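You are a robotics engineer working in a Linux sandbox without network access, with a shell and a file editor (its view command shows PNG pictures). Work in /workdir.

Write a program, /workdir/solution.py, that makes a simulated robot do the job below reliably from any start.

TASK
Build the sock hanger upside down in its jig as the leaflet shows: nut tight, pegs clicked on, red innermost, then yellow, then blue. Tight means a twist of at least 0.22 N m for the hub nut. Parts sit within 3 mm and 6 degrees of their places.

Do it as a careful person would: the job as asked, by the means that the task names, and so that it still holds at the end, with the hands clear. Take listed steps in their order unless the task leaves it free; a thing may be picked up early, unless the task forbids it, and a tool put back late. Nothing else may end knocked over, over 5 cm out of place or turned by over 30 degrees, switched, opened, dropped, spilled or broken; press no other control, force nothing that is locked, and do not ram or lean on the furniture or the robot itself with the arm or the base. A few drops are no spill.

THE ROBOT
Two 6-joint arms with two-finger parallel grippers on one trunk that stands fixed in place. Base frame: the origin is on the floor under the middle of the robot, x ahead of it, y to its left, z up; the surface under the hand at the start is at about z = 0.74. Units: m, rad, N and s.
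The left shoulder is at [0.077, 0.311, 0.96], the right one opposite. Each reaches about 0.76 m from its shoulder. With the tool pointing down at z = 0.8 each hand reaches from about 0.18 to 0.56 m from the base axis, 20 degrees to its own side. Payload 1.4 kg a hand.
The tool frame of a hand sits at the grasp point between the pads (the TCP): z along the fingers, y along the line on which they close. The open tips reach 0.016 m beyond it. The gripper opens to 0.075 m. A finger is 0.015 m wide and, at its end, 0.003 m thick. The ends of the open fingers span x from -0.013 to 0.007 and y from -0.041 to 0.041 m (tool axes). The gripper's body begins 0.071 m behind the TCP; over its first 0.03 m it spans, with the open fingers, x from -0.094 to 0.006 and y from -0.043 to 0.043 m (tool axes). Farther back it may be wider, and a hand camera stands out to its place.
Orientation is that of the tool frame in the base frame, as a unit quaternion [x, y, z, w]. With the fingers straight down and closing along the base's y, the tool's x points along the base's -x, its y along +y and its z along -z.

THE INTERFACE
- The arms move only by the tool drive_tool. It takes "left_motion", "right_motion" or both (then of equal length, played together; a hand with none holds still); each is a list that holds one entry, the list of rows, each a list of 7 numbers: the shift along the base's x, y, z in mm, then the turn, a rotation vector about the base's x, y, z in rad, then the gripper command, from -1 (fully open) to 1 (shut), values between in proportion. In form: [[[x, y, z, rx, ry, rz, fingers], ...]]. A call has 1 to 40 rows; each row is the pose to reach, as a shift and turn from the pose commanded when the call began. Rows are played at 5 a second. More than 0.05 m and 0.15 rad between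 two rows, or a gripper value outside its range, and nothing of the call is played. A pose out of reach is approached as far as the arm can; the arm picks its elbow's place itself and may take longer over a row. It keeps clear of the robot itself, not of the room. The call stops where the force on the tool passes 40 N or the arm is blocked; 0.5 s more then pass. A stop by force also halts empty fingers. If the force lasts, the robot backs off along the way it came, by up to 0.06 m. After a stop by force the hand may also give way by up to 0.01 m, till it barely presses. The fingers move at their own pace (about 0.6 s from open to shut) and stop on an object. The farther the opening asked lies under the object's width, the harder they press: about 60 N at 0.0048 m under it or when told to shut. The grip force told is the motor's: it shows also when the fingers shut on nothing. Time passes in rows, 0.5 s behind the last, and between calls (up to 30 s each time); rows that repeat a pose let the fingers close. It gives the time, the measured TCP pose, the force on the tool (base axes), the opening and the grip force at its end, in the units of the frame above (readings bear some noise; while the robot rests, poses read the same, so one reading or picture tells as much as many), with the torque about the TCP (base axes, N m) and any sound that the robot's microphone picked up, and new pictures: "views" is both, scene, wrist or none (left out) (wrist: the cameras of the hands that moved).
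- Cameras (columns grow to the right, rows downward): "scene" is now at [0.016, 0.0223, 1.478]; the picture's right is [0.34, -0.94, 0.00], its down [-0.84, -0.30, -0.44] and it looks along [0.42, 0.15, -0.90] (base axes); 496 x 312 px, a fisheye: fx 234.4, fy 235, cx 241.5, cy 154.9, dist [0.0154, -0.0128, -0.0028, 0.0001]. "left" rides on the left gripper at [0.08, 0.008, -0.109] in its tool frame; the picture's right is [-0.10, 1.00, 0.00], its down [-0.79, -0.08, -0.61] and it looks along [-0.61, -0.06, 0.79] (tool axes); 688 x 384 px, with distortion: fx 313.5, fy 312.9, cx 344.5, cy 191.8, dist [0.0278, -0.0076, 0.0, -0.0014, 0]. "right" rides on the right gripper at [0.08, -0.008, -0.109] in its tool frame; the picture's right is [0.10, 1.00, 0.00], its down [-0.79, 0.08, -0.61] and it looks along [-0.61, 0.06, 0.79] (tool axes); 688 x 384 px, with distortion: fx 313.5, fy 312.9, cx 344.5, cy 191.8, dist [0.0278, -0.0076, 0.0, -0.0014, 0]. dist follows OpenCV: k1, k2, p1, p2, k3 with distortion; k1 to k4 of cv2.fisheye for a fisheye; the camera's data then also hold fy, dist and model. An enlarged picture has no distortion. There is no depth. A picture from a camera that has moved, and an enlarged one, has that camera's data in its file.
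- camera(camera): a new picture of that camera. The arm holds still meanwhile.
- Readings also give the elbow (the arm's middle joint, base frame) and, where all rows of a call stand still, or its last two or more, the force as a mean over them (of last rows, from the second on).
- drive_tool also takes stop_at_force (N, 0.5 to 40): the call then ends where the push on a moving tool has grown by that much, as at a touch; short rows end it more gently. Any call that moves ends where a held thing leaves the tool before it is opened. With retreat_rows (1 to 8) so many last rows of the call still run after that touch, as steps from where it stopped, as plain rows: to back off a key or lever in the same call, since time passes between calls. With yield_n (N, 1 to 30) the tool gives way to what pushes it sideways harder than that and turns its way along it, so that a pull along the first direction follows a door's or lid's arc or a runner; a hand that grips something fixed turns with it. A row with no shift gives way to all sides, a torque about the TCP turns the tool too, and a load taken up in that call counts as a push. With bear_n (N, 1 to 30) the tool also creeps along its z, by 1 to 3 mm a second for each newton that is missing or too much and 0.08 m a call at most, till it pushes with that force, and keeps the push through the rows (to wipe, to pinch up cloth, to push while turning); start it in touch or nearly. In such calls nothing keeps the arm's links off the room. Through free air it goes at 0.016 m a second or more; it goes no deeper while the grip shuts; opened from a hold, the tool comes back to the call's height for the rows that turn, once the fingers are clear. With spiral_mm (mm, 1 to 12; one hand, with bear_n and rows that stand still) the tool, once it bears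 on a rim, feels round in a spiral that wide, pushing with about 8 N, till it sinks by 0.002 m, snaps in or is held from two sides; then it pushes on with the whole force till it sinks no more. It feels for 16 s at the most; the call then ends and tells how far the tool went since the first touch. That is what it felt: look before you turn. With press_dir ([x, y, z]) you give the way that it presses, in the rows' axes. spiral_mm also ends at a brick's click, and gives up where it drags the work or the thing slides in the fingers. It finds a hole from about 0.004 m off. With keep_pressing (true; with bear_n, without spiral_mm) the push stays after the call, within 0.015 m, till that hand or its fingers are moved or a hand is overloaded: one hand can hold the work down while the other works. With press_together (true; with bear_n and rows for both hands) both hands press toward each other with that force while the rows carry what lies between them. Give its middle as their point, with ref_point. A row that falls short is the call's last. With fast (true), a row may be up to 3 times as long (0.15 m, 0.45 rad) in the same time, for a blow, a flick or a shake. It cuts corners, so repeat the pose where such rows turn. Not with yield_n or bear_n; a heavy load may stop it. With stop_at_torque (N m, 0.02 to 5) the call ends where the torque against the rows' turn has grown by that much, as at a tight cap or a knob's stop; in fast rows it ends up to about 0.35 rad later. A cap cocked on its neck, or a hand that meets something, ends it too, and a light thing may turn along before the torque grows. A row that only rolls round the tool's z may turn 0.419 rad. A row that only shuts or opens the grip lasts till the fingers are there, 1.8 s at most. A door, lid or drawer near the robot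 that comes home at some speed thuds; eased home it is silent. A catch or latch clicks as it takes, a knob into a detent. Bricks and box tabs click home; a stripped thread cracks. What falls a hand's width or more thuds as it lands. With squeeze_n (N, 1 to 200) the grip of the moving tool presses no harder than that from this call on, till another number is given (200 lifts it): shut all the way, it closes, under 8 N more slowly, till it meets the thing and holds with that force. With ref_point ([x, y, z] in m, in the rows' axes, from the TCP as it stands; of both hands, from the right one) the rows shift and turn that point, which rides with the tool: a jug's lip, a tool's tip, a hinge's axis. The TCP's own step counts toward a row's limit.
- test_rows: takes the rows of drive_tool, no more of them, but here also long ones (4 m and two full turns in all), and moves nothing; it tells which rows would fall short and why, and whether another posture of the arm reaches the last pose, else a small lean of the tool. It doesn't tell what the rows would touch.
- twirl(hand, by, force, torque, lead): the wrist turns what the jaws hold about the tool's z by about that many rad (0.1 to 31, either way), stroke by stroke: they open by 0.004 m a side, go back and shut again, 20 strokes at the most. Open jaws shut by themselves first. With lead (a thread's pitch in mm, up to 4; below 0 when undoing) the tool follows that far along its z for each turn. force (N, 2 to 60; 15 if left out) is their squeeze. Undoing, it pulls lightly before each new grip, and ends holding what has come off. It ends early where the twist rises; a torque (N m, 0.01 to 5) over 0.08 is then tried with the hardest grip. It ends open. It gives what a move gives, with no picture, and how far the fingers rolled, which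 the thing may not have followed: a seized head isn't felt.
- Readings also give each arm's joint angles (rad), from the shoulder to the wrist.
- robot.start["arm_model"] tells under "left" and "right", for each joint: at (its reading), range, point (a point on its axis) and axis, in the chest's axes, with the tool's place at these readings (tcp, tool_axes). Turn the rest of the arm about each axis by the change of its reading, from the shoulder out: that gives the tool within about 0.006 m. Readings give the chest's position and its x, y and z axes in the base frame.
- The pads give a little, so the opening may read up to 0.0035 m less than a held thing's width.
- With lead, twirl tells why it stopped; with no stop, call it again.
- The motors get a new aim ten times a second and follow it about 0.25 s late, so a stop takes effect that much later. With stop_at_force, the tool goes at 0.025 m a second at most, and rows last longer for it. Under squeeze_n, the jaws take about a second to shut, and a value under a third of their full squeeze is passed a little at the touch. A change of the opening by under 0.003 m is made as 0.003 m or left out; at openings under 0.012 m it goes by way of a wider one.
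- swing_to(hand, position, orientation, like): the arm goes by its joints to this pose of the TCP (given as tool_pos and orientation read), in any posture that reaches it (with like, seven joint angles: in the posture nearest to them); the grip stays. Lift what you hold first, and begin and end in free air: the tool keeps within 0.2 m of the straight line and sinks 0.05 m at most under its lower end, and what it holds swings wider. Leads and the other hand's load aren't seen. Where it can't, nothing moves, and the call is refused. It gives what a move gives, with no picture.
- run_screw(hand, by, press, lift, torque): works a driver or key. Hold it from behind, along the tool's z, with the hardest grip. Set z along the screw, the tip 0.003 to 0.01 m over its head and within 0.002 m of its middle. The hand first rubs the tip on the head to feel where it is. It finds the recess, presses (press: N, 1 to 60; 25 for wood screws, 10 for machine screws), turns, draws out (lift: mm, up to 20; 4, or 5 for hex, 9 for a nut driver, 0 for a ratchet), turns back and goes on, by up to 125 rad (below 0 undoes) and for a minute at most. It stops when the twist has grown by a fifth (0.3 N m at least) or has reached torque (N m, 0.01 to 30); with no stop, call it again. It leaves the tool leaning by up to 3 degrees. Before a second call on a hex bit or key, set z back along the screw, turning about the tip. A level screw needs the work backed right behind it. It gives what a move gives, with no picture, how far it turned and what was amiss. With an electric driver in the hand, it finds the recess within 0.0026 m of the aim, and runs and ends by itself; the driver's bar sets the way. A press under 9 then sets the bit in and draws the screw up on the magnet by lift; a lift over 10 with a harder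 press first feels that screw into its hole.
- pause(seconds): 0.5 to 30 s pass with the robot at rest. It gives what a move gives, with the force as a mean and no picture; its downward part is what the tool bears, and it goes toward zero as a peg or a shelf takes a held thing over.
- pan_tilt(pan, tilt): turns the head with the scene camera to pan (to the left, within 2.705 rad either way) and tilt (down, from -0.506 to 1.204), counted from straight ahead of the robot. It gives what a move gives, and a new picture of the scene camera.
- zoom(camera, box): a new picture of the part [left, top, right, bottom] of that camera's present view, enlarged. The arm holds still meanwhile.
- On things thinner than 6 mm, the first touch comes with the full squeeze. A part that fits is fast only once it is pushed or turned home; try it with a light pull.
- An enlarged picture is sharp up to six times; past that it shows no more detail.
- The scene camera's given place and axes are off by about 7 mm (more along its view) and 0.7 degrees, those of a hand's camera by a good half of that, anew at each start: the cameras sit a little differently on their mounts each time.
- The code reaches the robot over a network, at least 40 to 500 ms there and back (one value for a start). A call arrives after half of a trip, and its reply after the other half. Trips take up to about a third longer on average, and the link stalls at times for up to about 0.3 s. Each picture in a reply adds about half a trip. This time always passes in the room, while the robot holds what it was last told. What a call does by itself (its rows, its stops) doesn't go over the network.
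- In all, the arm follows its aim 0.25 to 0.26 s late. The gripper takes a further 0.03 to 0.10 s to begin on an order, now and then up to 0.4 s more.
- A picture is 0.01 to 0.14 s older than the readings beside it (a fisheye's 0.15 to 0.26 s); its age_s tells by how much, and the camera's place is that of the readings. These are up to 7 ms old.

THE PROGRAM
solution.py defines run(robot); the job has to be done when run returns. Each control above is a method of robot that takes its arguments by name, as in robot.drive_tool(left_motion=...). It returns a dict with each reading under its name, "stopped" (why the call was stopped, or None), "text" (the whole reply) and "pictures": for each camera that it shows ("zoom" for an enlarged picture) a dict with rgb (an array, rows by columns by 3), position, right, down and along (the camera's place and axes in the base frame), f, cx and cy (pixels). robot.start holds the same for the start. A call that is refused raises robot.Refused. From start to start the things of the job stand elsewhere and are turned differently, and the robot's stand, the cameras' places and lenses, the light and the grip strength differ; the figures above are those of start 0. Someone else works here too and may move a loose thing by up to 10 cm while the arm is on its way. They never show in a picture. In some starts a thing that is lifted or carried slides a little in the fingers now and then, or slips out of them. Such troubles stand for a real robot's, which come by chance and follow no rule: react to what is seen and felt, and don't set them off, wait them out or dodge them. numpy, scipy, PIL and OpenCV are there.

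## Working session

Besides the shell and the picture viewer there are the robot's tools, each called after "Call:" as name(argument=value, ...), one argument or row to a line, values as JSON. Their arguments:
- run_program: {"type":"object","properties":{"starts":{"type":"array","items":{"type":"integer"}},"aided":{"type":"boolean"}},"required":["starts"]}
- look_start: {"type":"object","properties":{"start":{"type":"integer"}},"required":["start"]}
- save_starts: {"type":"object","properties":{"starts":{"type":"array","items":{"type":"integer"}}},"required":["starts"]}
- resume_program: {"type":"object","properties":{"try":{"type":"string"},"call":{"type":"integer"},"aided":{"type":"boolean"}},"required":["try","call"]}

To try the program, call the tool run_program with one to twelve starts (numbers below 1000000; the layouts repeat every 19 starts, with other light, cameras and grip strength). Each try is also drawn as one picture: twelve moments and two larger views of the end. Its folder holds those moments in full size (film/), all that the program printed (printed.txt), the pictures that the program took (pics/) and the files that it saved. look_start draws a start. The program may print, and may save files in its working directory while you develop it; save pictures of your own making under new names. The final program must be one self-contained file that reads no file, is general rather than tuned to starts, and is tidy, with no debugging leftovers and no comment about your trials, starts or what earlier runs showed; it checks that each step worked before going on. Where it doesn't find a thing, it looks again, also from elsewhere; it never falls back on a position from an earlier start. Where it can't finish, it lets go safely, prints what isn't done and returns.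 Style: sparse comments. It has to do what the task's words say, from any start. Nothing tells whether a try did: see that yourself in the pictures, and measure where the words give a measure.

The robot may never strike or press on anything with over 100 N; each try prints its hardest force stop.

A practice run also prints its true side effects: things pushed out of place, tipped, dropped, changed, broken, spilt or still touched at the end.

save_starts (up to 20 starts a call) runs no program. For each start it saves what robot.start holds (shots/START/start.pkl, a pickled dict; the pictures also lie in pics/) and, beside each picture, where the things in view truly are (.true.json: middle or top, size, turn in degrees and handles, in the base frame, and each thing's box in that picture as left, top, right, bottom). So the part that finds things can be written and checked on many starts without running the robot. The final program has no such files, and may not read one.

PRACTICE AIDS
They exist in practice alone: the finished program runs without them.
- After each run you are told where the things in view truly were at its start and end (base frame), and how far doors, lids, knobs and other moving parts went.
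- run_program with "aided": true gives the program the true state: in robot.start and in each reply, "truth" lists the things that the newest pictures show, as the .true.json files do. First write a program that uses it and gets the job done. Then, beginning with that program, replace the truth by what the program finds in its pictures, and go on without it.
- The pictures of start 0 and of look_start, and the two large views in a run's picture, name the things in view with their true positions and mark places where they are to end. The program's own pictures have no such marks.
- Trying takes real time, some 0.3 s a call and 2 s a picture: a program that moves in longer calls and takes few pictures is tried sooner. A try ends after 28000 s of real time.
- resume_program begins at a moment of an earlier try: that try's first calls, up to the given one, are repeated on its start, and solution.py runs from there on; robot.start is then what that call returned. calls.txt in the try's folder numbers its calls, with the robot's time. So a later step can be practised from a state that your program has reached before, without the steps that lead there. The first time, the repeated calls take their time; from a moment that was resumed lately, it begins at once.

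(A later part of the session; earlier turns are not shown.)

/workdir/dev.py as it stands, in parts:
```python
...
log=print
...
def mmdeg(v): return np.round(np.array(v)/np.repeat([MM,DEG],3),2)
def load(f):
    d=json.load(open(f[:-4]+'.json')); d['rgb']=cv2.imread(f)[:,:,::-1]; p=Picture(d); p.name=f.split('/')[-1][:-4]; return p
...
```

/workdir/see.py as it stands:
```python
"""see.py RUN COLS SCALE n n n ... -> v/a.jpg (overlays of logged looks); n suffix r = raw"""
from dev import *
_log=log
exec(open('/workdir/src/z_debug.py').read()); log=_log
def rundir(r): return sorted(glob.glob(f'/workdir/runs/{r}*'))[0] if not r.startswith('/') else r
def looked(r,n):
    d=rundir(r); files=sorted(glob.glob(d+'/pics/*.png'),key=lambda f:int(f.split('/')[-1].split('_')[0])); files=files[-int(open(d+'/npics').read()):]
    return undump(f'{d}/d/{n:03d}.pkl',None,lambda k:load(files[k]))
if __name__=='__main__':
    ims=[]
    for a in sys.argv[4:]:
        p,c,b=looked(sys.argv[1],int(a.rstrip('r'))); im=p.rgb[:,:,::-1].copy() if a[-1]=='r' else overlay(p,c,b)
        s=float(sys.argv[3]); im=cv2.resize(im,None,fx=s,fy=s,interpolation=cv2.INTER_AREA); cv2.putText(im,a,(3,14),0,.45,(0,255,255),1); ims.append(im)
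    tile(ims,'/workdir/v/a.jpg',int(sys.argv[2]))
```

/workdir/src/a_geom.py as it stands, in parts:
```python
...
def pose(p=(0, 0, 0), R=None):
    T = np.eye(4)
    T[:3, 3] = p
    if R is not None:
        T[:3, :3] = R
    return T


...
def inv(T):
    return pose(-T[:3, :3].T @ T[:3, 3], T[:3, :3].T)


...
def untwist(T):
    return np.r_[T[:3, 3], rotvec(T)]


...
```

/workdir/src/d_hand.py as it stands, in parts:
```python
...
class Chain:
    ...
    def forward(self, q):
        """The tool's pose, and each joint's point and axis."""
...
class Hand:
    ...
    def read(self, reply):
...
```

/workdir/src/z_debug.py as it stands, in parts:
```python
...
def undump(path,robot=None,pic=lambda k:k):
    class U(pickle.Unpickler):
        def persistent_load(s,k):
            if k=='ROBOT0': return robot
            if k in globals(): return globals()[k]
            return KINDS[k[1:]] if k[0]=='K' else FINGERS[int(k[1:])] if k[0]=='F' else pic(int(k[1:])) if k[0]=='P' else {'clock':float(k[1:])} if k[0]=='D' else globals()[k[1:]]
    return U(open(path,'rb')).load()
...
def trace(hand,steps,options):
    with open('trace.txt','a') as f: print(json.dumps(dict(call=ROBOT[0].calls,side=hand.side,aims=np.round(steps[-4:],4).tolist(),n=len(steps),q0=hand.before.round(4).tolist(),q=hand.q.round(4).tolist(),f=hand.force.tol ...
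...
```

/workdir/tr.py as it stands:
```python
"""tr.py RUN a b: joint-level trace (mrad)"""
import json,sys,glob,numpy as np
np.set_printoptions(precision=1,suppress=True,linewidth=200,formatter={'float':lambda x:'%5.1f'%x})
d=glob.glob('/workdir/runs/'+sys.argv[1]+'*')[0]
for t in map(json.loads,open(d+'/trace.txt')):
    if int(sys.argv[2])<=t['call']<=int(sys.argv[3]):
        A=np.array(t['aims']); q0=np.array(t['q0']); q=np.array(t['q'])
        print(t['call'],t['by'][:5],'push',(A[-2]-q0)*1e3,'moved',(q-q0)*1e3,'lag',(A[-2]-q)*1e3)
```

View /workdir/v/a.jpg

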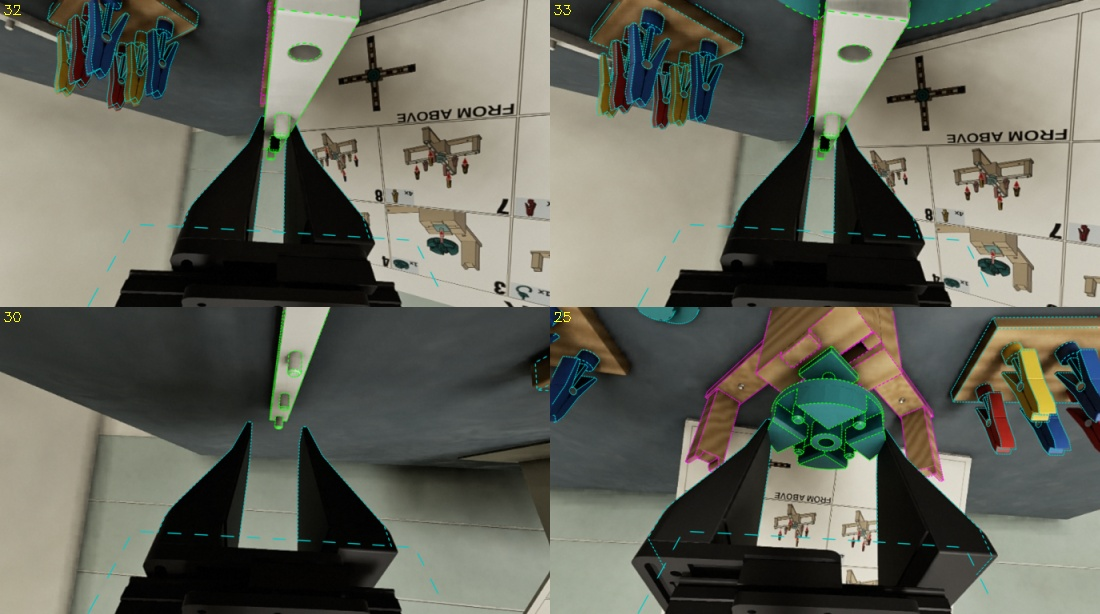

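```bash
cd /workdir && cat > /tmp/a.py <<'E'
import sys,re; sys.path.insert(0,'/workdir')
from see import *
np.set_printoptions(precision=1)
for r in sys.argv[1:]:
    d=f'/workdir/runs/028_start{r}'; job=undump(d+'/state_end.pkl'); T=list(map(json.loads,open(d+'/trace.txt')))
    files=sorted(glob.glob(d+'/pics/*.json'),key=lambda f:int(f.split('/')[-1].split('_')[0])); files=[f for f in files if 'true' not in f][-int(open(d+'/npics').read()):]
    out=[]
    for l in open(d+'/log.txt'):
        m=re.match(r'\[(\d+)/(\d+)\]\s+look',l)
        if not m: continue
        c,n=int(m[1]),int(m[2])+1
        if r=='22' and c>130: break
        t=[t for t in T if t['call']<c][-1]; h=job.hands[t['side']=='right']
        k=undump(f'{d}/d/{n:03d}.pkl')[0]; j=json.load(open(files[k]))
        told=pose(j['position'],Rotation.from_matrix(np.array([j['right'],j['down'],j['along']]).T).as_matrix())
        e=mmdeg(untwist(inv(h.chain.forward(np.array(t['q']))[0]@h.told_lens)@told)); out.append(e)
        if np.abs(e*[1,1,1,3,3,3]).max()>.7: print(r,c,n,e,t['by'],np.round(t['q'],2)*100)
    print(r,'rms',np.median(np.abs(out),0)*10)
E
python3 /tmp/a.py 22 19 39 27 26
```

```text
22 127 35 [-1.2 -3.8  0.1  0.2 -0.2 -0.7] follow [ 63. 121.  39. 147. 234. 144.]
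22 rms [1.6 1.6 1.6 0.8 0.5 0.3]
19 208 63 [ 0.1 -0.4  1.   0.   0.1  0.1] align [-12. 125.  76. 115. 143. 176.]
19 405 99 [ 0.1 -0.1 -0.  -0.2 -0.1 -0. ] follow [ -9.  85. 125. 104. 173. 157.]
19 579 140 [-0.8  0.9  0.1 -0.2  0.  -0.1] follow [ 80. 105.  71. 103. 121. -75.]
19 rms [1.2 1.4 1.3 0.5 0.4 0.5]
39 158 49 [ 2.5 -4.   2.1  0.2  0.6  0.9] follow [ 64. 106.  56. 139. 205. 145.]
39 347 83 [-0.7  0.7  0.2 -0.1 -0.  -0.1] follow [ 78.  84. 110.  96. 217. 129.]
39 442 98 [ 0.   1.5  0.4 -0.4  0.1  0.2] align [ 49.  83.  91.  98. 145. -21.]
39 rms [1.9 1.3 1.1 0.6 0.2 0.5]
27 rms [1.2 1.2 1.4 0.5 0.3 0.5]
26 154 50 [-0.2  0.9 -2.  -0.1 -0.3 -0.2] follow [ 72. 116.  52. 147. 112. 159.]
26 185 57 [-0.1  0.6 -2.  -0.1 -0.4 -0.1] align [ 71. 118.  56. 140. 110. 159.]
26 rms [1.  1.8 1.5 0.6 0.5 0.7]
```

```bash
cd /workdir && sed -n '/^\[143\//,$p' runs/028_start32/log.txt | grep -vE "confirm|SAVED|aim" | cut -c1-160 | head -42; python3 - <<'E'
import json,glob
S=set()
for f in glob.glob('/workdir/shots/18/pics/*.true.json'):
    d=json.load(open(f)); L=d['things'] if isinstance(d,dict) else d
    S|={(tuple(t['centre']),t['yaw']) for t in L if 'arm' in t['name']}
print(S)
E
```

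```text
[143/40] TROUBLE Lost the left arm was stopped on its way
[150/40] MOUNT arm left from [ 220.57 -277.75] to [452.48 -23.96] costs 2.8 0.5 at [-19.19   0.    17.19] tilt 45
[154/40]   look [-1.3  -1.4   0.46  0.09 -0.1  -0.36] 0.85/77 0.83/105 0 [-1.08 -0.4   0.01  0.   -0.   -0.16]
[156/41]   look [-0.35 -0.8  -1.7   0.11  0.11 -0.1 ] 0.82/109 0.68/132 1 [ 1.43  0.93 -0.05 -0.04  0.03 -0.01]
[157/42]   down [-4.22  0.64 -1.82 -0.35 -0.19  0.26]
[161/42]   look [ 0.56 -0.98 -3.2   0.1   0.25 -0.09] 0.66/116 0.65/141 2 [ 1.69  1.05 -0.29 -0.1   0.09 -0.02]
[161/43]   at grasp [ 0.4   0.25 -0.77 -0.33 -0.02 -0.22] 3
[162/43]   gripped 12.9 [-0.14 -0.    0.7   0.    0.09  0.  ]
[166/43]     slid? 5 0.58 0.15
[166/43]   look [-0.01  0.17 -0.75  0.05 -0.03 -0.02] 0.77/50 0.68/84 0.58/46 2 [ 0.3  -0.33  0.   -0.03 -0.02  0.18]
[166/44]     held [ 0.91  0.06  2.42  0.1  10.07 -0.83] sd [1.1  0.33 0.98 0.47 0.71 0.26]
[179/44]   look [ 1.01 -0.46 -1.37  0.16 -0.22  0.16] 0.78/587 0.48/339 0.71/55 5 [ 0.73 -0.31 -0.02  0.09 -0.16 -0.15]
[179/46]     held [ 0.27  0.02 -0.04  0.07 -0.03 -0.06] sd [0.43 0.29 0.96 0.45 0.69 0.22]
[191/46]   sunk [ 7.57  1.43 14.74  1.28 -2.8  -0.26] [ 1.7 -2.5  4.8]
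[192/46]   pressed 2 [ 6.33  1.15 12.98  0.52 -2.48 -0.23] [ 4.4 -9.8  4.8]
[192/46]   MISSED
[196/46]   look [-0.11 -0.44 -0.    0.13  0.12  0.09] 0.79/496 0.65/468 0.64/47 0 [-0.61  0.16  0.02  0.05  0.2   0.38]
[196/48]     held [-0.32 -0.02 -0.02 -0.06 -0.22 -0.01] sd [0.73 0.33 1.06 0.47 0.77 0.26]
[202/48]   look [ 0.27 -0.79 -0.68  0.04 -0.04  0.11] 0.77/596 0.48/342 0.67/52 5 [ 0.05 -0.01 -0.04  0.02 -0.01 -0.11]
[202/50]     held [0.3  0.01 0.01 0.02 0.07 0.  ] sd [0.46 0.33 1.07 0.45 0.77 0.24]
[214/50]   sunk [ 3.68  3.86 10.08  0.84 -0.76 -0.08] [-6.2 11.3  2.5]
[215/50]   pressed 2 [ 2.61  1.68  9.67  0.31 -0.67  0.17] [-9.1 14.3  2.8]
[215/50]   MISSED
[225/50]   look [ 0.49 -0.02 -0.83  0.23  0.04  0.08] 0.77/584 0.46/330 0.70/52 11 [ 0.19 -0.79 -0.14  0.01 -0.2   1.41]
[225/52]     held [ 0.06 -0.   -0.01  0.   -0.01  0.  ] sd [0.46 0.33 1.   0.45 0.73 0.24]
[237/52]   sunk [ 5.77 -3.17 16.99  0.6  -1.99 -0.19] [-3.7  6.7  2.9]
[238/52]   pressed 2 [ 6.87 -2.75 13.92 -0.47 -2.67 -0.31] [  5.2 -12.6   3.8]
[238/52]   MISSED
[242/52]   look [-0.03  1.4  -0.53  0.04 -0.04 -0.14] 0.77/552 0.49/326 0.69/58 11 [ 1.08 -0.09  0.01  0.05  0.13  0.21]
[242/54]     held [ 0.01 -0.02  0.08  0.01 -0.12 -0.03] sd [0.43 0.3  1.   0.44 0.72 0.22]
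[255/54]   look [-0.23 -0.21 -0.34  0.03 -0.05 -0.02] 0.77/537 0.43/336 0.59/84 2 [-0.1   0.02  0.04 -0.02  0.05 -0.1 ]
[255/56]     held [ 0.18  0.01  0.07  0.08 -0.2   0.01] sd [0.4  0.27 0.76 0.38 0.55 0.2 ]
[267/56]   look [-0.69  0.58 -0.16  0.01 -0.   -0.22] 0.80/551 0.48/321 0.61/86 3 [ 0.05 -0.02  0.04  0.02 -0.03  0.01]
[267/58]     held [ 0.03 -0.05 -0.78 -0.07  0.45 -0.01] sd [0.39 0.31 0.71 0.35 0.51 0.23]
[278/58]   sunk [ 5.71 -0.89 15.76  0.84 -1.83 -0.23] [-6.6 12.5  1.6]
[279/58]   pressed 2 [ 7.43 -1.37 13.03 -0.24 -2.63 -0.12] [  5.7 -11.8   3.6]
[279/58]   MISSED
[293/58]     slid? 24 0.49 0.4
[293/58]   look [-0.09 -0.09 -0.5   0.1  -0.01 -0.02] 0.77/552 0.46/372 0.53/118 2 [ 0.11 -0.33  0.07 -0.04 -0.05  0.1 ]
[293/60]     held [-6.9  -0.33 -0.66 -0.2   8.75 -0.08] sd [0.6  0.17 0.12 0.38 0.07 0.14]
[306/60]     slid? 24 0.45 0.38
[306/60]   look [-0.47 -0.12 -1.   -0.03 -0.05 -0.16] 0.62/325 0.41/127 0.56/85 5 [ 0.02 -0.07 -0.02  0.02 -0.03  0.06]
{((0.54, 0.29, 0.75), -3.0), ((0.296, 0.299, 0.75), -178.0), ((0.332, -0.368, 0.75), 159.0)}
```

```bash
cd /workdir && python3 see.py 028_start32 2 .9 44 45 46 59; grep aim runs/028_start32/log.txt | sed -n 7,14p | cut -c1-130; python3 tr.py 028_start32 181 185
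```

```text
[177/44]   aim [-1.86 12.15 40.15 -0.12 10.05 -3.37] -> [ 1.8  -0.07  5.26 -0.23 -0.17  0.14] 10
[190/46]   aim [ 0.55  0.04  6.48  0.02 -0.04  0.1 ] -> [ 6.77  1.73 -0.07  0.89 -2.22  0.39] 10
[200/48]   aim [-6.75 15.75 17.87  0.57 -0.33  0.06] -> [ 1.11 -0.17  4.4  -0.21 -0.33  0.11] 3
[213/50]   aim [ 0.71 -0.03  5.64 -0.08 -0.24  0.06] -> [ 2.56  2.74 -3.65  0.49 -0.75 -0.01] 10
[223/50]   aim [ 1.9   4.32  3.45  0.34 -0.61  0.34] -> [ 1.23  0.02  4.6   0.46 -0.17  0.05] 6
[236/52]   aim [-0.31 -0.1   6.31  0.55  0.12  0.34] -> [ 2.89 -1.53  3.65  0.15 -1.    0.2 ] 10
[240/52]   aim [ 6.61 -0.09  2.69 -0.39 -3.09  0.39] -> [ 0.1  -1.01  4.66 -0.54  0.1  -0.12] 0
[253/54]   aim [-0.53 -2.03  8.28 -0.66  0.15  0.31] -> [ 2.45  0.94  3.04  0.37 -1.07  0.18] 10
181 align push [ -1.1   0.8  -2.0 -27.0 -51.5 -20.3] moved [ -1.3   1.4  -7.2   0.0  -4.7  -5.2] lag [  0.2  -0.6   5.2 -27.0 -46.8 -15.1]
182 align push [ -1.0   0.8  -2.0 -27.7 -53.0   0.9] moved [ -0.3  -2.0  -8.4  -8.2 -12.8  -0.3] lag [ -0.7   2.8   6.4 -19.5 -40.2   1.2]
183 align push [ -1.1  32.8  -2.1  30.2 -43.7   0.9] moved [ -0.1   9.8 -17.5  23.8  -1.1   0.4] lag [ -1.0  23.0  15.4   6.4 -42.6   0.5]
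184 align push [ -1.0  30.6  -2.0  17.7 -45.1   0.9] moved [  0.0   6.2 -40.2  20.6  -9.8  -0.1] lag [ -1.0  24.4  38.2  -2.9 -35.3   1.0]
185 align push [ -1.0   0.7  64.5 -42.5 -37.3   0.9] moved [  0.3  -0.1  46.5 -19.8  29.6   0.6] lag [ -1.3   0.8  18.0 -22.7 -66.9   0.3]
```

View /workdir/v/a.jpg

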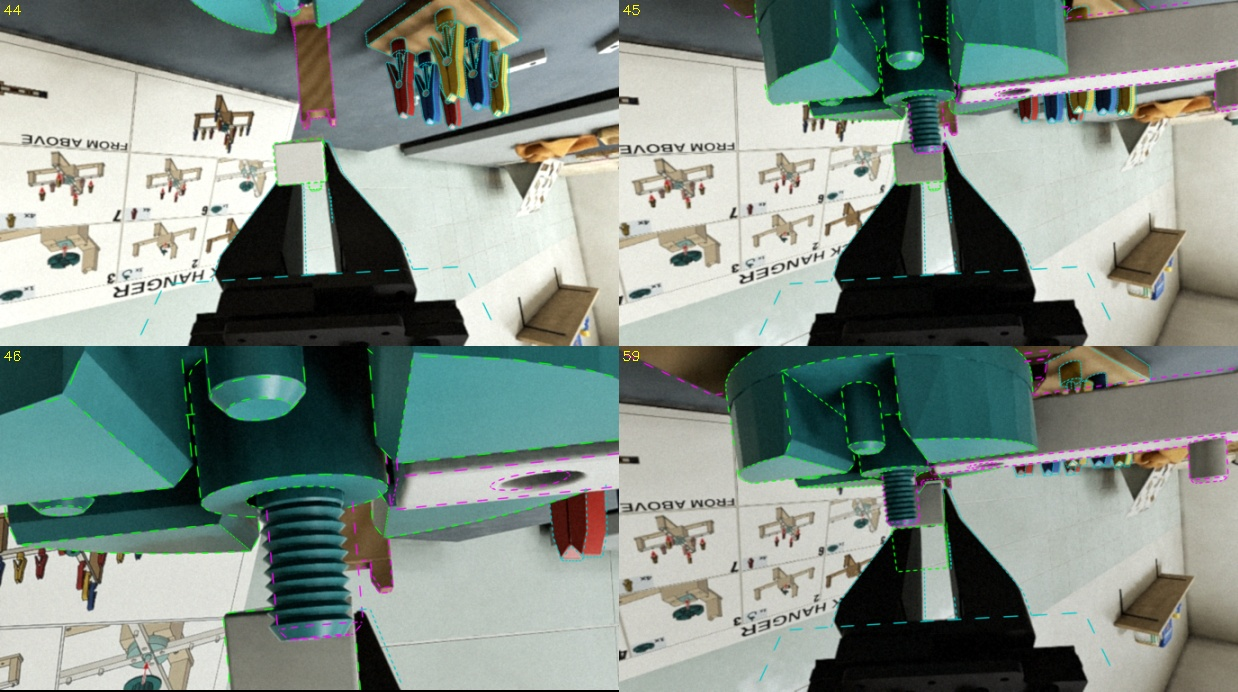

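```bash
cd /workdir && wc -l src/* && cat build.py && cat src/a_geom.py src/b_parts.py
```

```text
   263 src/a_geom.py
    74 src/b_parts.py
   138 src/c_fit.py
   331 src/d_hand.py
   269 src/e_find.py
   159 src/f_plan.py
   196 src/g_cell.py
   235 src/h_hold.py
   396 src/i_job.py
    76 src/z_debug.py
  2137 total
import glob,sys,re
src=''.join(open(f).read() for f in sorted(glob.glob('src/[a-y]_*.py')))
if 'final' in sys.argv:
    src=''.join(l for l in src.splitlines(True) if '# DEBUG' not in l)
else:
    src+='\n'+open('src/z_debug.py').read()
    for a in sys.argv[1:]: src+='\n'+open(a).read()
open('solution.py','w').write(src)
from collections import Counter, namedtuple
from functools import partial
from itertools import product

import cv2
import numpy as np
from scipy.linalg import block_diag
from scipy.optimize import linear_sum_assignment
from scipy.spatial import ConvexHull
from scipy.spatial.transform import Rotation

MM = 1e-3
DEG = np.pi / 180
UP = np.array([0., 0., 1.])


# ---------------------------------------------------------------- poses

def unit(v):
    v = np.asarray(v, float)
    return v / np.maximum(np.linalg.norm(v, axis=-1, keepdims=True), 1e-12)


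def pose(p=(0, 0, 0), R=None):
    T = np.eye(4)
    T[:3, 3] = p
    if R is not None:
        T[:3, :3] = R
    return T


def shift(x=0., y=0., z=0.):
    return pose((x, y, z))


def turn(x=0., y=0., z=0.):
    return pose(R=cv2.Rodrigues(np.array([x, y, z], float))[0])


def flat(x, y, z, yaw):
    return shift(x, y, z) @ turn(z=yaw)


def inv(T):
    return pose(-T[:3, :3].T @ T[:3, 3], T[:3, :3].T)


def apply(T, X):
    return np.asarray(X, float) @ T[:3, :3].T + T[:3, 3]


def rotvec(R):
    return Rotation.from_matrix(R[:3, :3]).as_rotvec()


def twist(v):
    return shift(*v[:3]) @ turn(*v[3:])


def untwist(T):
    return np.r_[T[:3, 3], rotvec(T)]


def yaw_of(T):
    return np.arctan2(T[1, 0], T[0, 0])


def lean_of(T):
    return np.arccos(np.clip(T[2, 2], -1, 1))


def wrap(a, period=2 * np.pi):
    return (a + period / 2) % period - period / 2


# ---------------------------------------------------------------- shapes (in mm)

def box(x0, x1, y0, y1, z0, z1):
    return np.array([[x, y, z] for x in (x0, x1) for y in (y0, y1) for z in (z0, z1)], float)


def prism(profile, axis, a, b):
    return np.array([np.insert(np.array(p, float), axis, c) for p in profile for c in (a, b)])


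def circle(r, z, x=0., y=0., n=24):
    a = np.arange(n) * 2 * np.pi / n
    return np.c_[x + r * np.cos(a), y + r * np.sin(a), np.full(n, z)]


def lathe(profile, x=0., y=0., n=24):
    return np.vstack([circle(r, z, x, y, n) for r, z in profile])


def spun(points, quarter):
    return apply(turn(z=quarter * np.pi / 2), points)


def hull_edges(points):
    hull = ConvexHull(points)
    planes = hull.equations
    edges = []
    for i, (face, others) in enumerate(zip(hull.simplices, hull.neighbors)):
        for k, j in enumerate(others):
            if j > i and planes[i, :3] @ planes[j, :3] < 0.9995:
                edges.append((*np.delete(face, k), i, j))
    keep = np.unique(np.round(planes / [1, 1, 1, 100], 4), axis=0, return_index=True)[1]
    return planes[keep], [(a, b, planes[i, :3], planes[j, :3]) for a, b, i, j in edges]


class Model:
    """A union of convex solids, with points along its edges; rims are the outlines of holes.

    Of a dark body only the silhouette shows."""

    def __init__(self, solids, rims=(), step=2.5, dark=False):
        self.dark = dark
        planes, edges, base = [], [], 0
        for points in solids:
            p, e = hull_edges(points)
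            planes.append(p)
            edges += [(a + base, b + base, m, n, m @ n < 0.85) for a, b, m, n in e]
            base += len(points)
        for points, normal in rims:
            k = len(points)
            edges += [(base + i, base + (i + 1) % k, normal, normal, True) for i in range(k)]
            base += k
        self.solids = [s * MM for s in solids]
        self.corners = np.vstack(list(solids) + [r[0] for r in rims]) * MM
        self.planes = np.vstack(planes) * [1, 1, 1, MM]
        self.first = np.cumsum([0] + [len(p) for p in planes[:-1]])
        a, b, m, n, sharp = (np.array(c) for c in zip(*edges))
        span = self.corners[b] - self.corners[a]
        length = np.linalg.norm(span, axis=1)
        count = np.maximum(1, np.round(length / (step * MM)).astype(int))
        e = np.repeat(np.arange(len(a)), count)
        t = (np.concatenate([np.arange(c) for c in count]) + 0.5) / count[e]
        X = self.corners[a[e]] + t[:, None] * span[e]
        is_rim = np.all(m[e] == n[e], axis=1)
        keep = is_rim | self.creased(X, unit(span[e]), m[e], sharp[e])
        e, t = e[keep], t[keep]
        self.ends = a[e], b[e], t
        self.X, self.tangent = X[keep], unit(span[e])
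        self.m, self.n, self.sharp = m[e], n[e], sharp[e]
        self.length = (length / count)[e]
        self.centre = (self.corners.min(0) + self.corners.max(0)) / 2
        self.radius = np.linalg.norm(self.corners - self.centre, axis=1).max()

    def distance(self, X):
        d = X @ self.planes[:, :3].T + self.planes[:, 3]
        return np.maximum.reduceat(d, self.first, axis=1).min(1)

    def creased(self, X, tangent, normal, sharp):
        """False for edges that lie buried, or in the joint between two flush solids."""
        side = np.cross(tangent, normal)
        angles = (np.arange(36) + 0.5) * np.pi / 18
        inside = sum((self.distance(X + 0.25 * MM * (np.cos(a) * normal + np.sin(a) * side)) < 0) * 1
                     for a in angles)
        return (np.abs(inside - 18) > 3 * sharp) & (inside < 34)

    def hides(self, eye, X, grow=-0.15 * MM):
        """Whether the body lies between the eye and the points (all in its own frame)."""
        d0 = (self.planes[:, :3] @ eye + self.planes[:, 3] - grow).astype(np.float32)
        slope = (X - eye).astype(np.float32) @ self.planes[:, :3].T.astype(np.float32)
        slope[slope == 0] = 1e-12
        t = -d0 / slope
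        enter = np.maximum.reduceat(np.where(slope < 0, t, -np.inf), self.first, axis=1)
        leave = np.minimum.reduceat(np.where(slope > 0, t, np.inf), self.first, axis=1)
        return ((enter < leave) & (enter < 1) & (leave > 0)).any(1)

    def outline(self, eye):
        """Indices of the edge points that may show from the eye."""
        a = np.einsum('ij,ij->i', eye - self.X, self.m) > 0
        b = np.einsum('ij,ij->i', eye - self.X, self.n) > 0
        if not self.dark:
            return np.flatnonzero((a != b) | (a & b & self.sharp))
        i = np.flatnonzero(a != b)
        ray = self.X[i] - eye
        aside = 0.5 * MM * unit(np.cross(self.tangent[i], ray))
        return i[self.hides(eye, eye + 3 * (ray + aside), 0) != self.hides(eye, eye + 3 * (ray - aside), 0)]


# ---------------------------------------------------------------- pictures

class Picture:
    def __init__(self, data):
        self.rgb = np.ascontiguousarray(data['rgb'])
        self.h, self.w = self.rgb.shape[:2]
        axes = np.array([data['right'], data['down'], data['along']], float).T
        self.told = pose(data['position'], Rotation.from_matrix(axes).as_matrix())
        self.f = np.array([data['f'], data.get('fy', data['f'])], float)
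        self.c = np.array([data['cx'], data['cy']], float)
        self.dist = np.array(data['dist'], float) if 'dist' in data else None
        self.fisheye = data.get('model') == 'fisheye'
        self.soft = cv2.GaussianBlur(self.rgb.astype(np.float32), (0, 0), 0.8)
        self.tone = np.log(self.soft + 25)
        self.maps = None
        self.index = data.get('index', -1)  # DEBUG

    def project(self, X):
        X = np.atleast_2d(X)
        p = X[:, :2] / np.maximum(X[:, 2:], 1e-3)
        if self.dist is not None:
            k, r2 = self.dist, (p ** 2).sum(1, keepdims=True)
            if self.fisheye:
                r = np.sqrt(r2) + 1e-9
                t = np.arctan(r)
                p = p / r * t * (1 + k[0] * t**2 + k[1] * t**4 + k[2] * t**6 + k[3] * t**8)
            else:
                r2 = np.minimum(r2, 3)
                xy = 2 * p[:, :1] * p[:, 1:]
                p = p * (1 + k[0] * r2 + k[1] * r2**2) + xy * k[[2, 3]] + (r2 + 2 * p**2) * k[[3, 2]]
        return p * self.f + self.c

    def rays(self, uv):
        uv = np.array(uv, float).reshape(-1, 1, 2)
        K = np.array([[self.f[0], 0, self.c[0]], [0, self.f[1], self.c[1]], [0, 0, 1]])
        if self.fisheye:
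            p = cv2.fisheye.undistortPoints(uv, K, self.dist)
        else:
            p = cv2.undistortPoints(uv, K, self.dist)
        return np.c_[p.reshape(-1, 2), np.ones(len(uv))]

    def holds(self, uv, margin=0):
        return ((uv >= margin) & (uv <= [self.w - 1 - margin, self.h - 1 - margin])).all(-1)

    def sample(self, image, uv):
        uv = uv.astype(np.float32)
        return cv2.remap(image, uv[..., 0], uv[..., 1], cv2.INTER_LINEAR, borderMode=cv2.BORDER_REPLICATE)

    def contrast(self, uv, normal, reach):
        """The colour step across each edge point, at whole pixels from -reach to reach along its normal."""
        s = np.arange(-reach - 1, reach + 2)[None, :, None]
        along = normal[:, None, ::-1] * [-1, 1]
        line = uv[:, None] + s * normal[:, None]
        value = sum(self.sample(self.soft, line + k * along) for k in (-3, -1.5, 0, 1.5, 3)) / 5
        step = (value[:, 2:] - value[:, :-2]) / 2 / (value.mean((1, 2), keepdims=True) + 25)
        grey = step.mean(2, keepdims=True)
        return np.sqrt((grey[..., 0] * (1 if reach < 7 else 0.3)) ** 2 + 2 * ((step - grey) ** 2).sum(2))

    def nearest_edges(self, uv, normal, reach):
        g = self.contrast(uv, normal, reach)
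        s = np.arange(-reach + 1, reach)
        mid = g[:, 1:-1]
        peak = (mid >= g[:, :-2]) & (mid > g[:, 2:])
        merit = peak * mid / (mid + 0.05) * np.exp(-(s / (0.75 * reach)) ** 2)
        k, i = merit.argmax(1), np.arange(len(g))
        a, b, c = g[i, k], g[i, k + 1], g[i, k + 2]
        offset = s[k] + np.clip(0.5 * (a - c) / np.minimum(a - 2 * b + c, -1e-9), -0.5, 0.5)
        return offset, peak[i, k] * b ** 2 / (b ** 2 + 0.02 ** 2)

    def oriented(self):
        """Edge strength (0 to 1) across each of eight directions."""
        if self.maps is None:
            gx, gy = (cv2.Sobel(self.tone, cv2.CV_32F, *d) / 8 for d in ((1, 0), (0, 1)))
            gx, gy = (np.dstack([g.mean(2), 1.4 * (g - g.mean(2, keepdims=True))]) for g in (gx, gy))
            xx, xy, yy = (gx * gx).sum(2), (gx * gy).sum(2), (gy * gy).sum(2)
            maps = []
            for a in np.arange(8) * np.pi / 8:
                g = np.maximum(0, np.cos(2 * a) * (xx - yy) + 2 * np.sin(2 * a) * xy).astype(np.float32)
                maps.append(g / (xx + yy + 0.025 ** 2))
            self.maps = np.array(maps) ** 2
        return self.maps


# ---------------------------------------------------------------- the parts (in mm, z up from their feet)

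def jig_model():
    solids = [box(-175, 175, -15.9, 15.9, 0, 9), box(-15.9, 15.9, -175, 175, 0, 9), box(-38, 38, -30, 30, 0, 9)]
    for q in (0, 2):
        cheek = prism([(4.15, 9), (30, 9), (30, 78), (6.5, 78), (4.15, 74.8)], 0, -38, 38)
        solids += [spun(s, q) for s in (cheek, box(28.9, 38, -4.15, 4.15, 9, 74.8), box(-11.6, 11.6, 20.1, 30, 78, 83))]
    rail = np.array([(8.1, 86.5), (13.85, 86.5), (13.85, 95), (10.35, 95), (8.1, 90.9)])
    for q in range(4):
        solids.append(spun(box(150.4, 170, -13.85, 13.85, 9, 86.5), q))
        solids += [spun(prism(rail * [s, 1], 0, 150.4, 170), q) for s in (1, -1)]
    return Model(solids, step=3)


def hook_model():
    b = np.arange(12) * np.pi / 6
    rings = [np.c_[(24 + 3.45 * np.cos(b)) * np.sin(t), 3.45 * np.sin(b), -36 + (24 + 3.45 * np.cos(b)) * np.cos(t)]
             for t in np.linspace(0.41, 5.23, 14)]
    bend = np.vstack([rings[0], np.c_[np.zeros(12), 3.45 * np.sin(b), -11.8 + 3.45 * np.cos(b)]])
    solids = [box(-13.6, 13.6, -13.6, 13.6, 0, 4.8), lathe([(4, 4.8), (4, 32), (3, 33)], n=16),
              lathe([(3.45, 0), (3.45, -14.3)], n=16), bend] + [np.vstack(rings[i:i + 2]) for i in range(13)]
    return Model(solids, step=2)


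def hub_model():
    def sector(w, z):
        a = np.linspace(np.arcsin(w / 32), np.arccos(w / 32), 7)
        return np.r_[np.c_[32 * np.cos(a), 32 * np.sin(a), np.full(7, z)], [[w, w, z]]]

    solids = [lathe([(32, 0), (32, 4)], n=48), lathe([(8.6, 4), (8.6, 15.1)])]
    for q in range(4):
        solids.append(spun(np.vstack([sector(7.6, 4), sector(7.6, 13), sector(8.95, 15.1)]), q))
        solids.append(spun(lathe([(3, 4), (3, 13.1), (2.1, 14)], HUB_PIN, 0, 12), q))
    return Model(solids, [(circle(4.55, 15.1), UP)], step=2)


def arm_model():
    solids = [box(-80, 80, -7, 7, 0, 12)] + [lathe([(2.95, 12), (2.95, 20.2), (2.2, 21)], x, 0, 12) for x in STUDS]
    return Model(solids, [(circle(3.45, 12, ARM_HOLE, 0, 16), UP)], step=2)


def nut_model():
    solids = [lathe([(29, 0), (29, 3)], n=48), lathe([(16, 3), (16, 20)], n=32)]
    return Model(solids, [(circle(4.2, 20), UP)], step=2)


def peg_model():
    solids = [lathe([(6.9, 0), (6.9, 12.3)], n=16), box(-1.5, 1.5, -2.8, 2.8, 12.3, 44.2)]
    for q in (0, 2):
        solids.append(spun(prism([(9.5, 16.8), (12.3, 16.8), (7.3, 44.2), (1.3, 44.2)], 1, -5.9, 5.9), q))
        solids.append(spun(prism([(0, 44.2), (7.3, 44.2), (6.35, 66), (3.95, 74.1), (0, 69.8)], 1, -5.9, 5.9), q))
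    solids.append(lathe([(3.25, -6.35), (3.25, 6.35)], n=12)[:, [0, 2, 1]] + [0, 0, 43.3])
    return Model([s * 1.008 for s in solids], step=2)


def finger_model(side):
    levels = [(16, 5.9, -4.7, 0, 2.8), (4.3, 6, -15.2, 0, 4.8), (-11, 6.1, -29, 0.8, 7.5), (-25, 6, -41.6, 1.7, 13.2),
              (-39.7, 6, -56.3, 1.6, 19.4), (-51, 6.2, -89.4, 2.1, 23.8), (-60.4, 3.2, -91.7, 2.5, 25.1)]
    cuts = [box(back, front, side * inner, side * outer, z, z)[::2] for z, front, back, inner, outer in levels]
    return Model([np.vstack(cuts[k:k + 2]) for k in range(len(cuts) - 1)], step=2, dark=True)


STUDS, ARM_HOLE, HUB_PIN = (-20, 25, 70), -68, 22
JIG, HOOK, HUB, ARM, NUT, PEG = jig_model(), hook_model(), hub_model(), arm_model(), nut_model(), peg_model()
RACK = Model([box(-41.8, 41.8, -65.8, 65.8, 0, 14)], step=3)
RACK_PLACES = [shift(x * 22.5 * MM, y * 44 * MM, 14 * MM) for x in (-1, 1) for y in (-1, 0, 1)]
FINGERS = {1: finger_model(1), -1: finger_model(-1)}
PALM = Model([box(-94, 7, -45, 45, -85, -60), lathe([(31, -85), (31, -175)], -44, 0, 12),
              box(-94, -70, -20, 20, -103, -85)], step=8)
TRUNK = Model([box(-90, 155, -420, 420, 700, 872), box(-90, 95, -80, 80, 700, 1600),
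               box(-90, 115, 245, 355, 700, 1010), box(-90, 115, -355, -245, 700, 1010)], step=100)
LEDGE = Model([box(-90, 160, -420, 420, 860, 872)], step=100)
```

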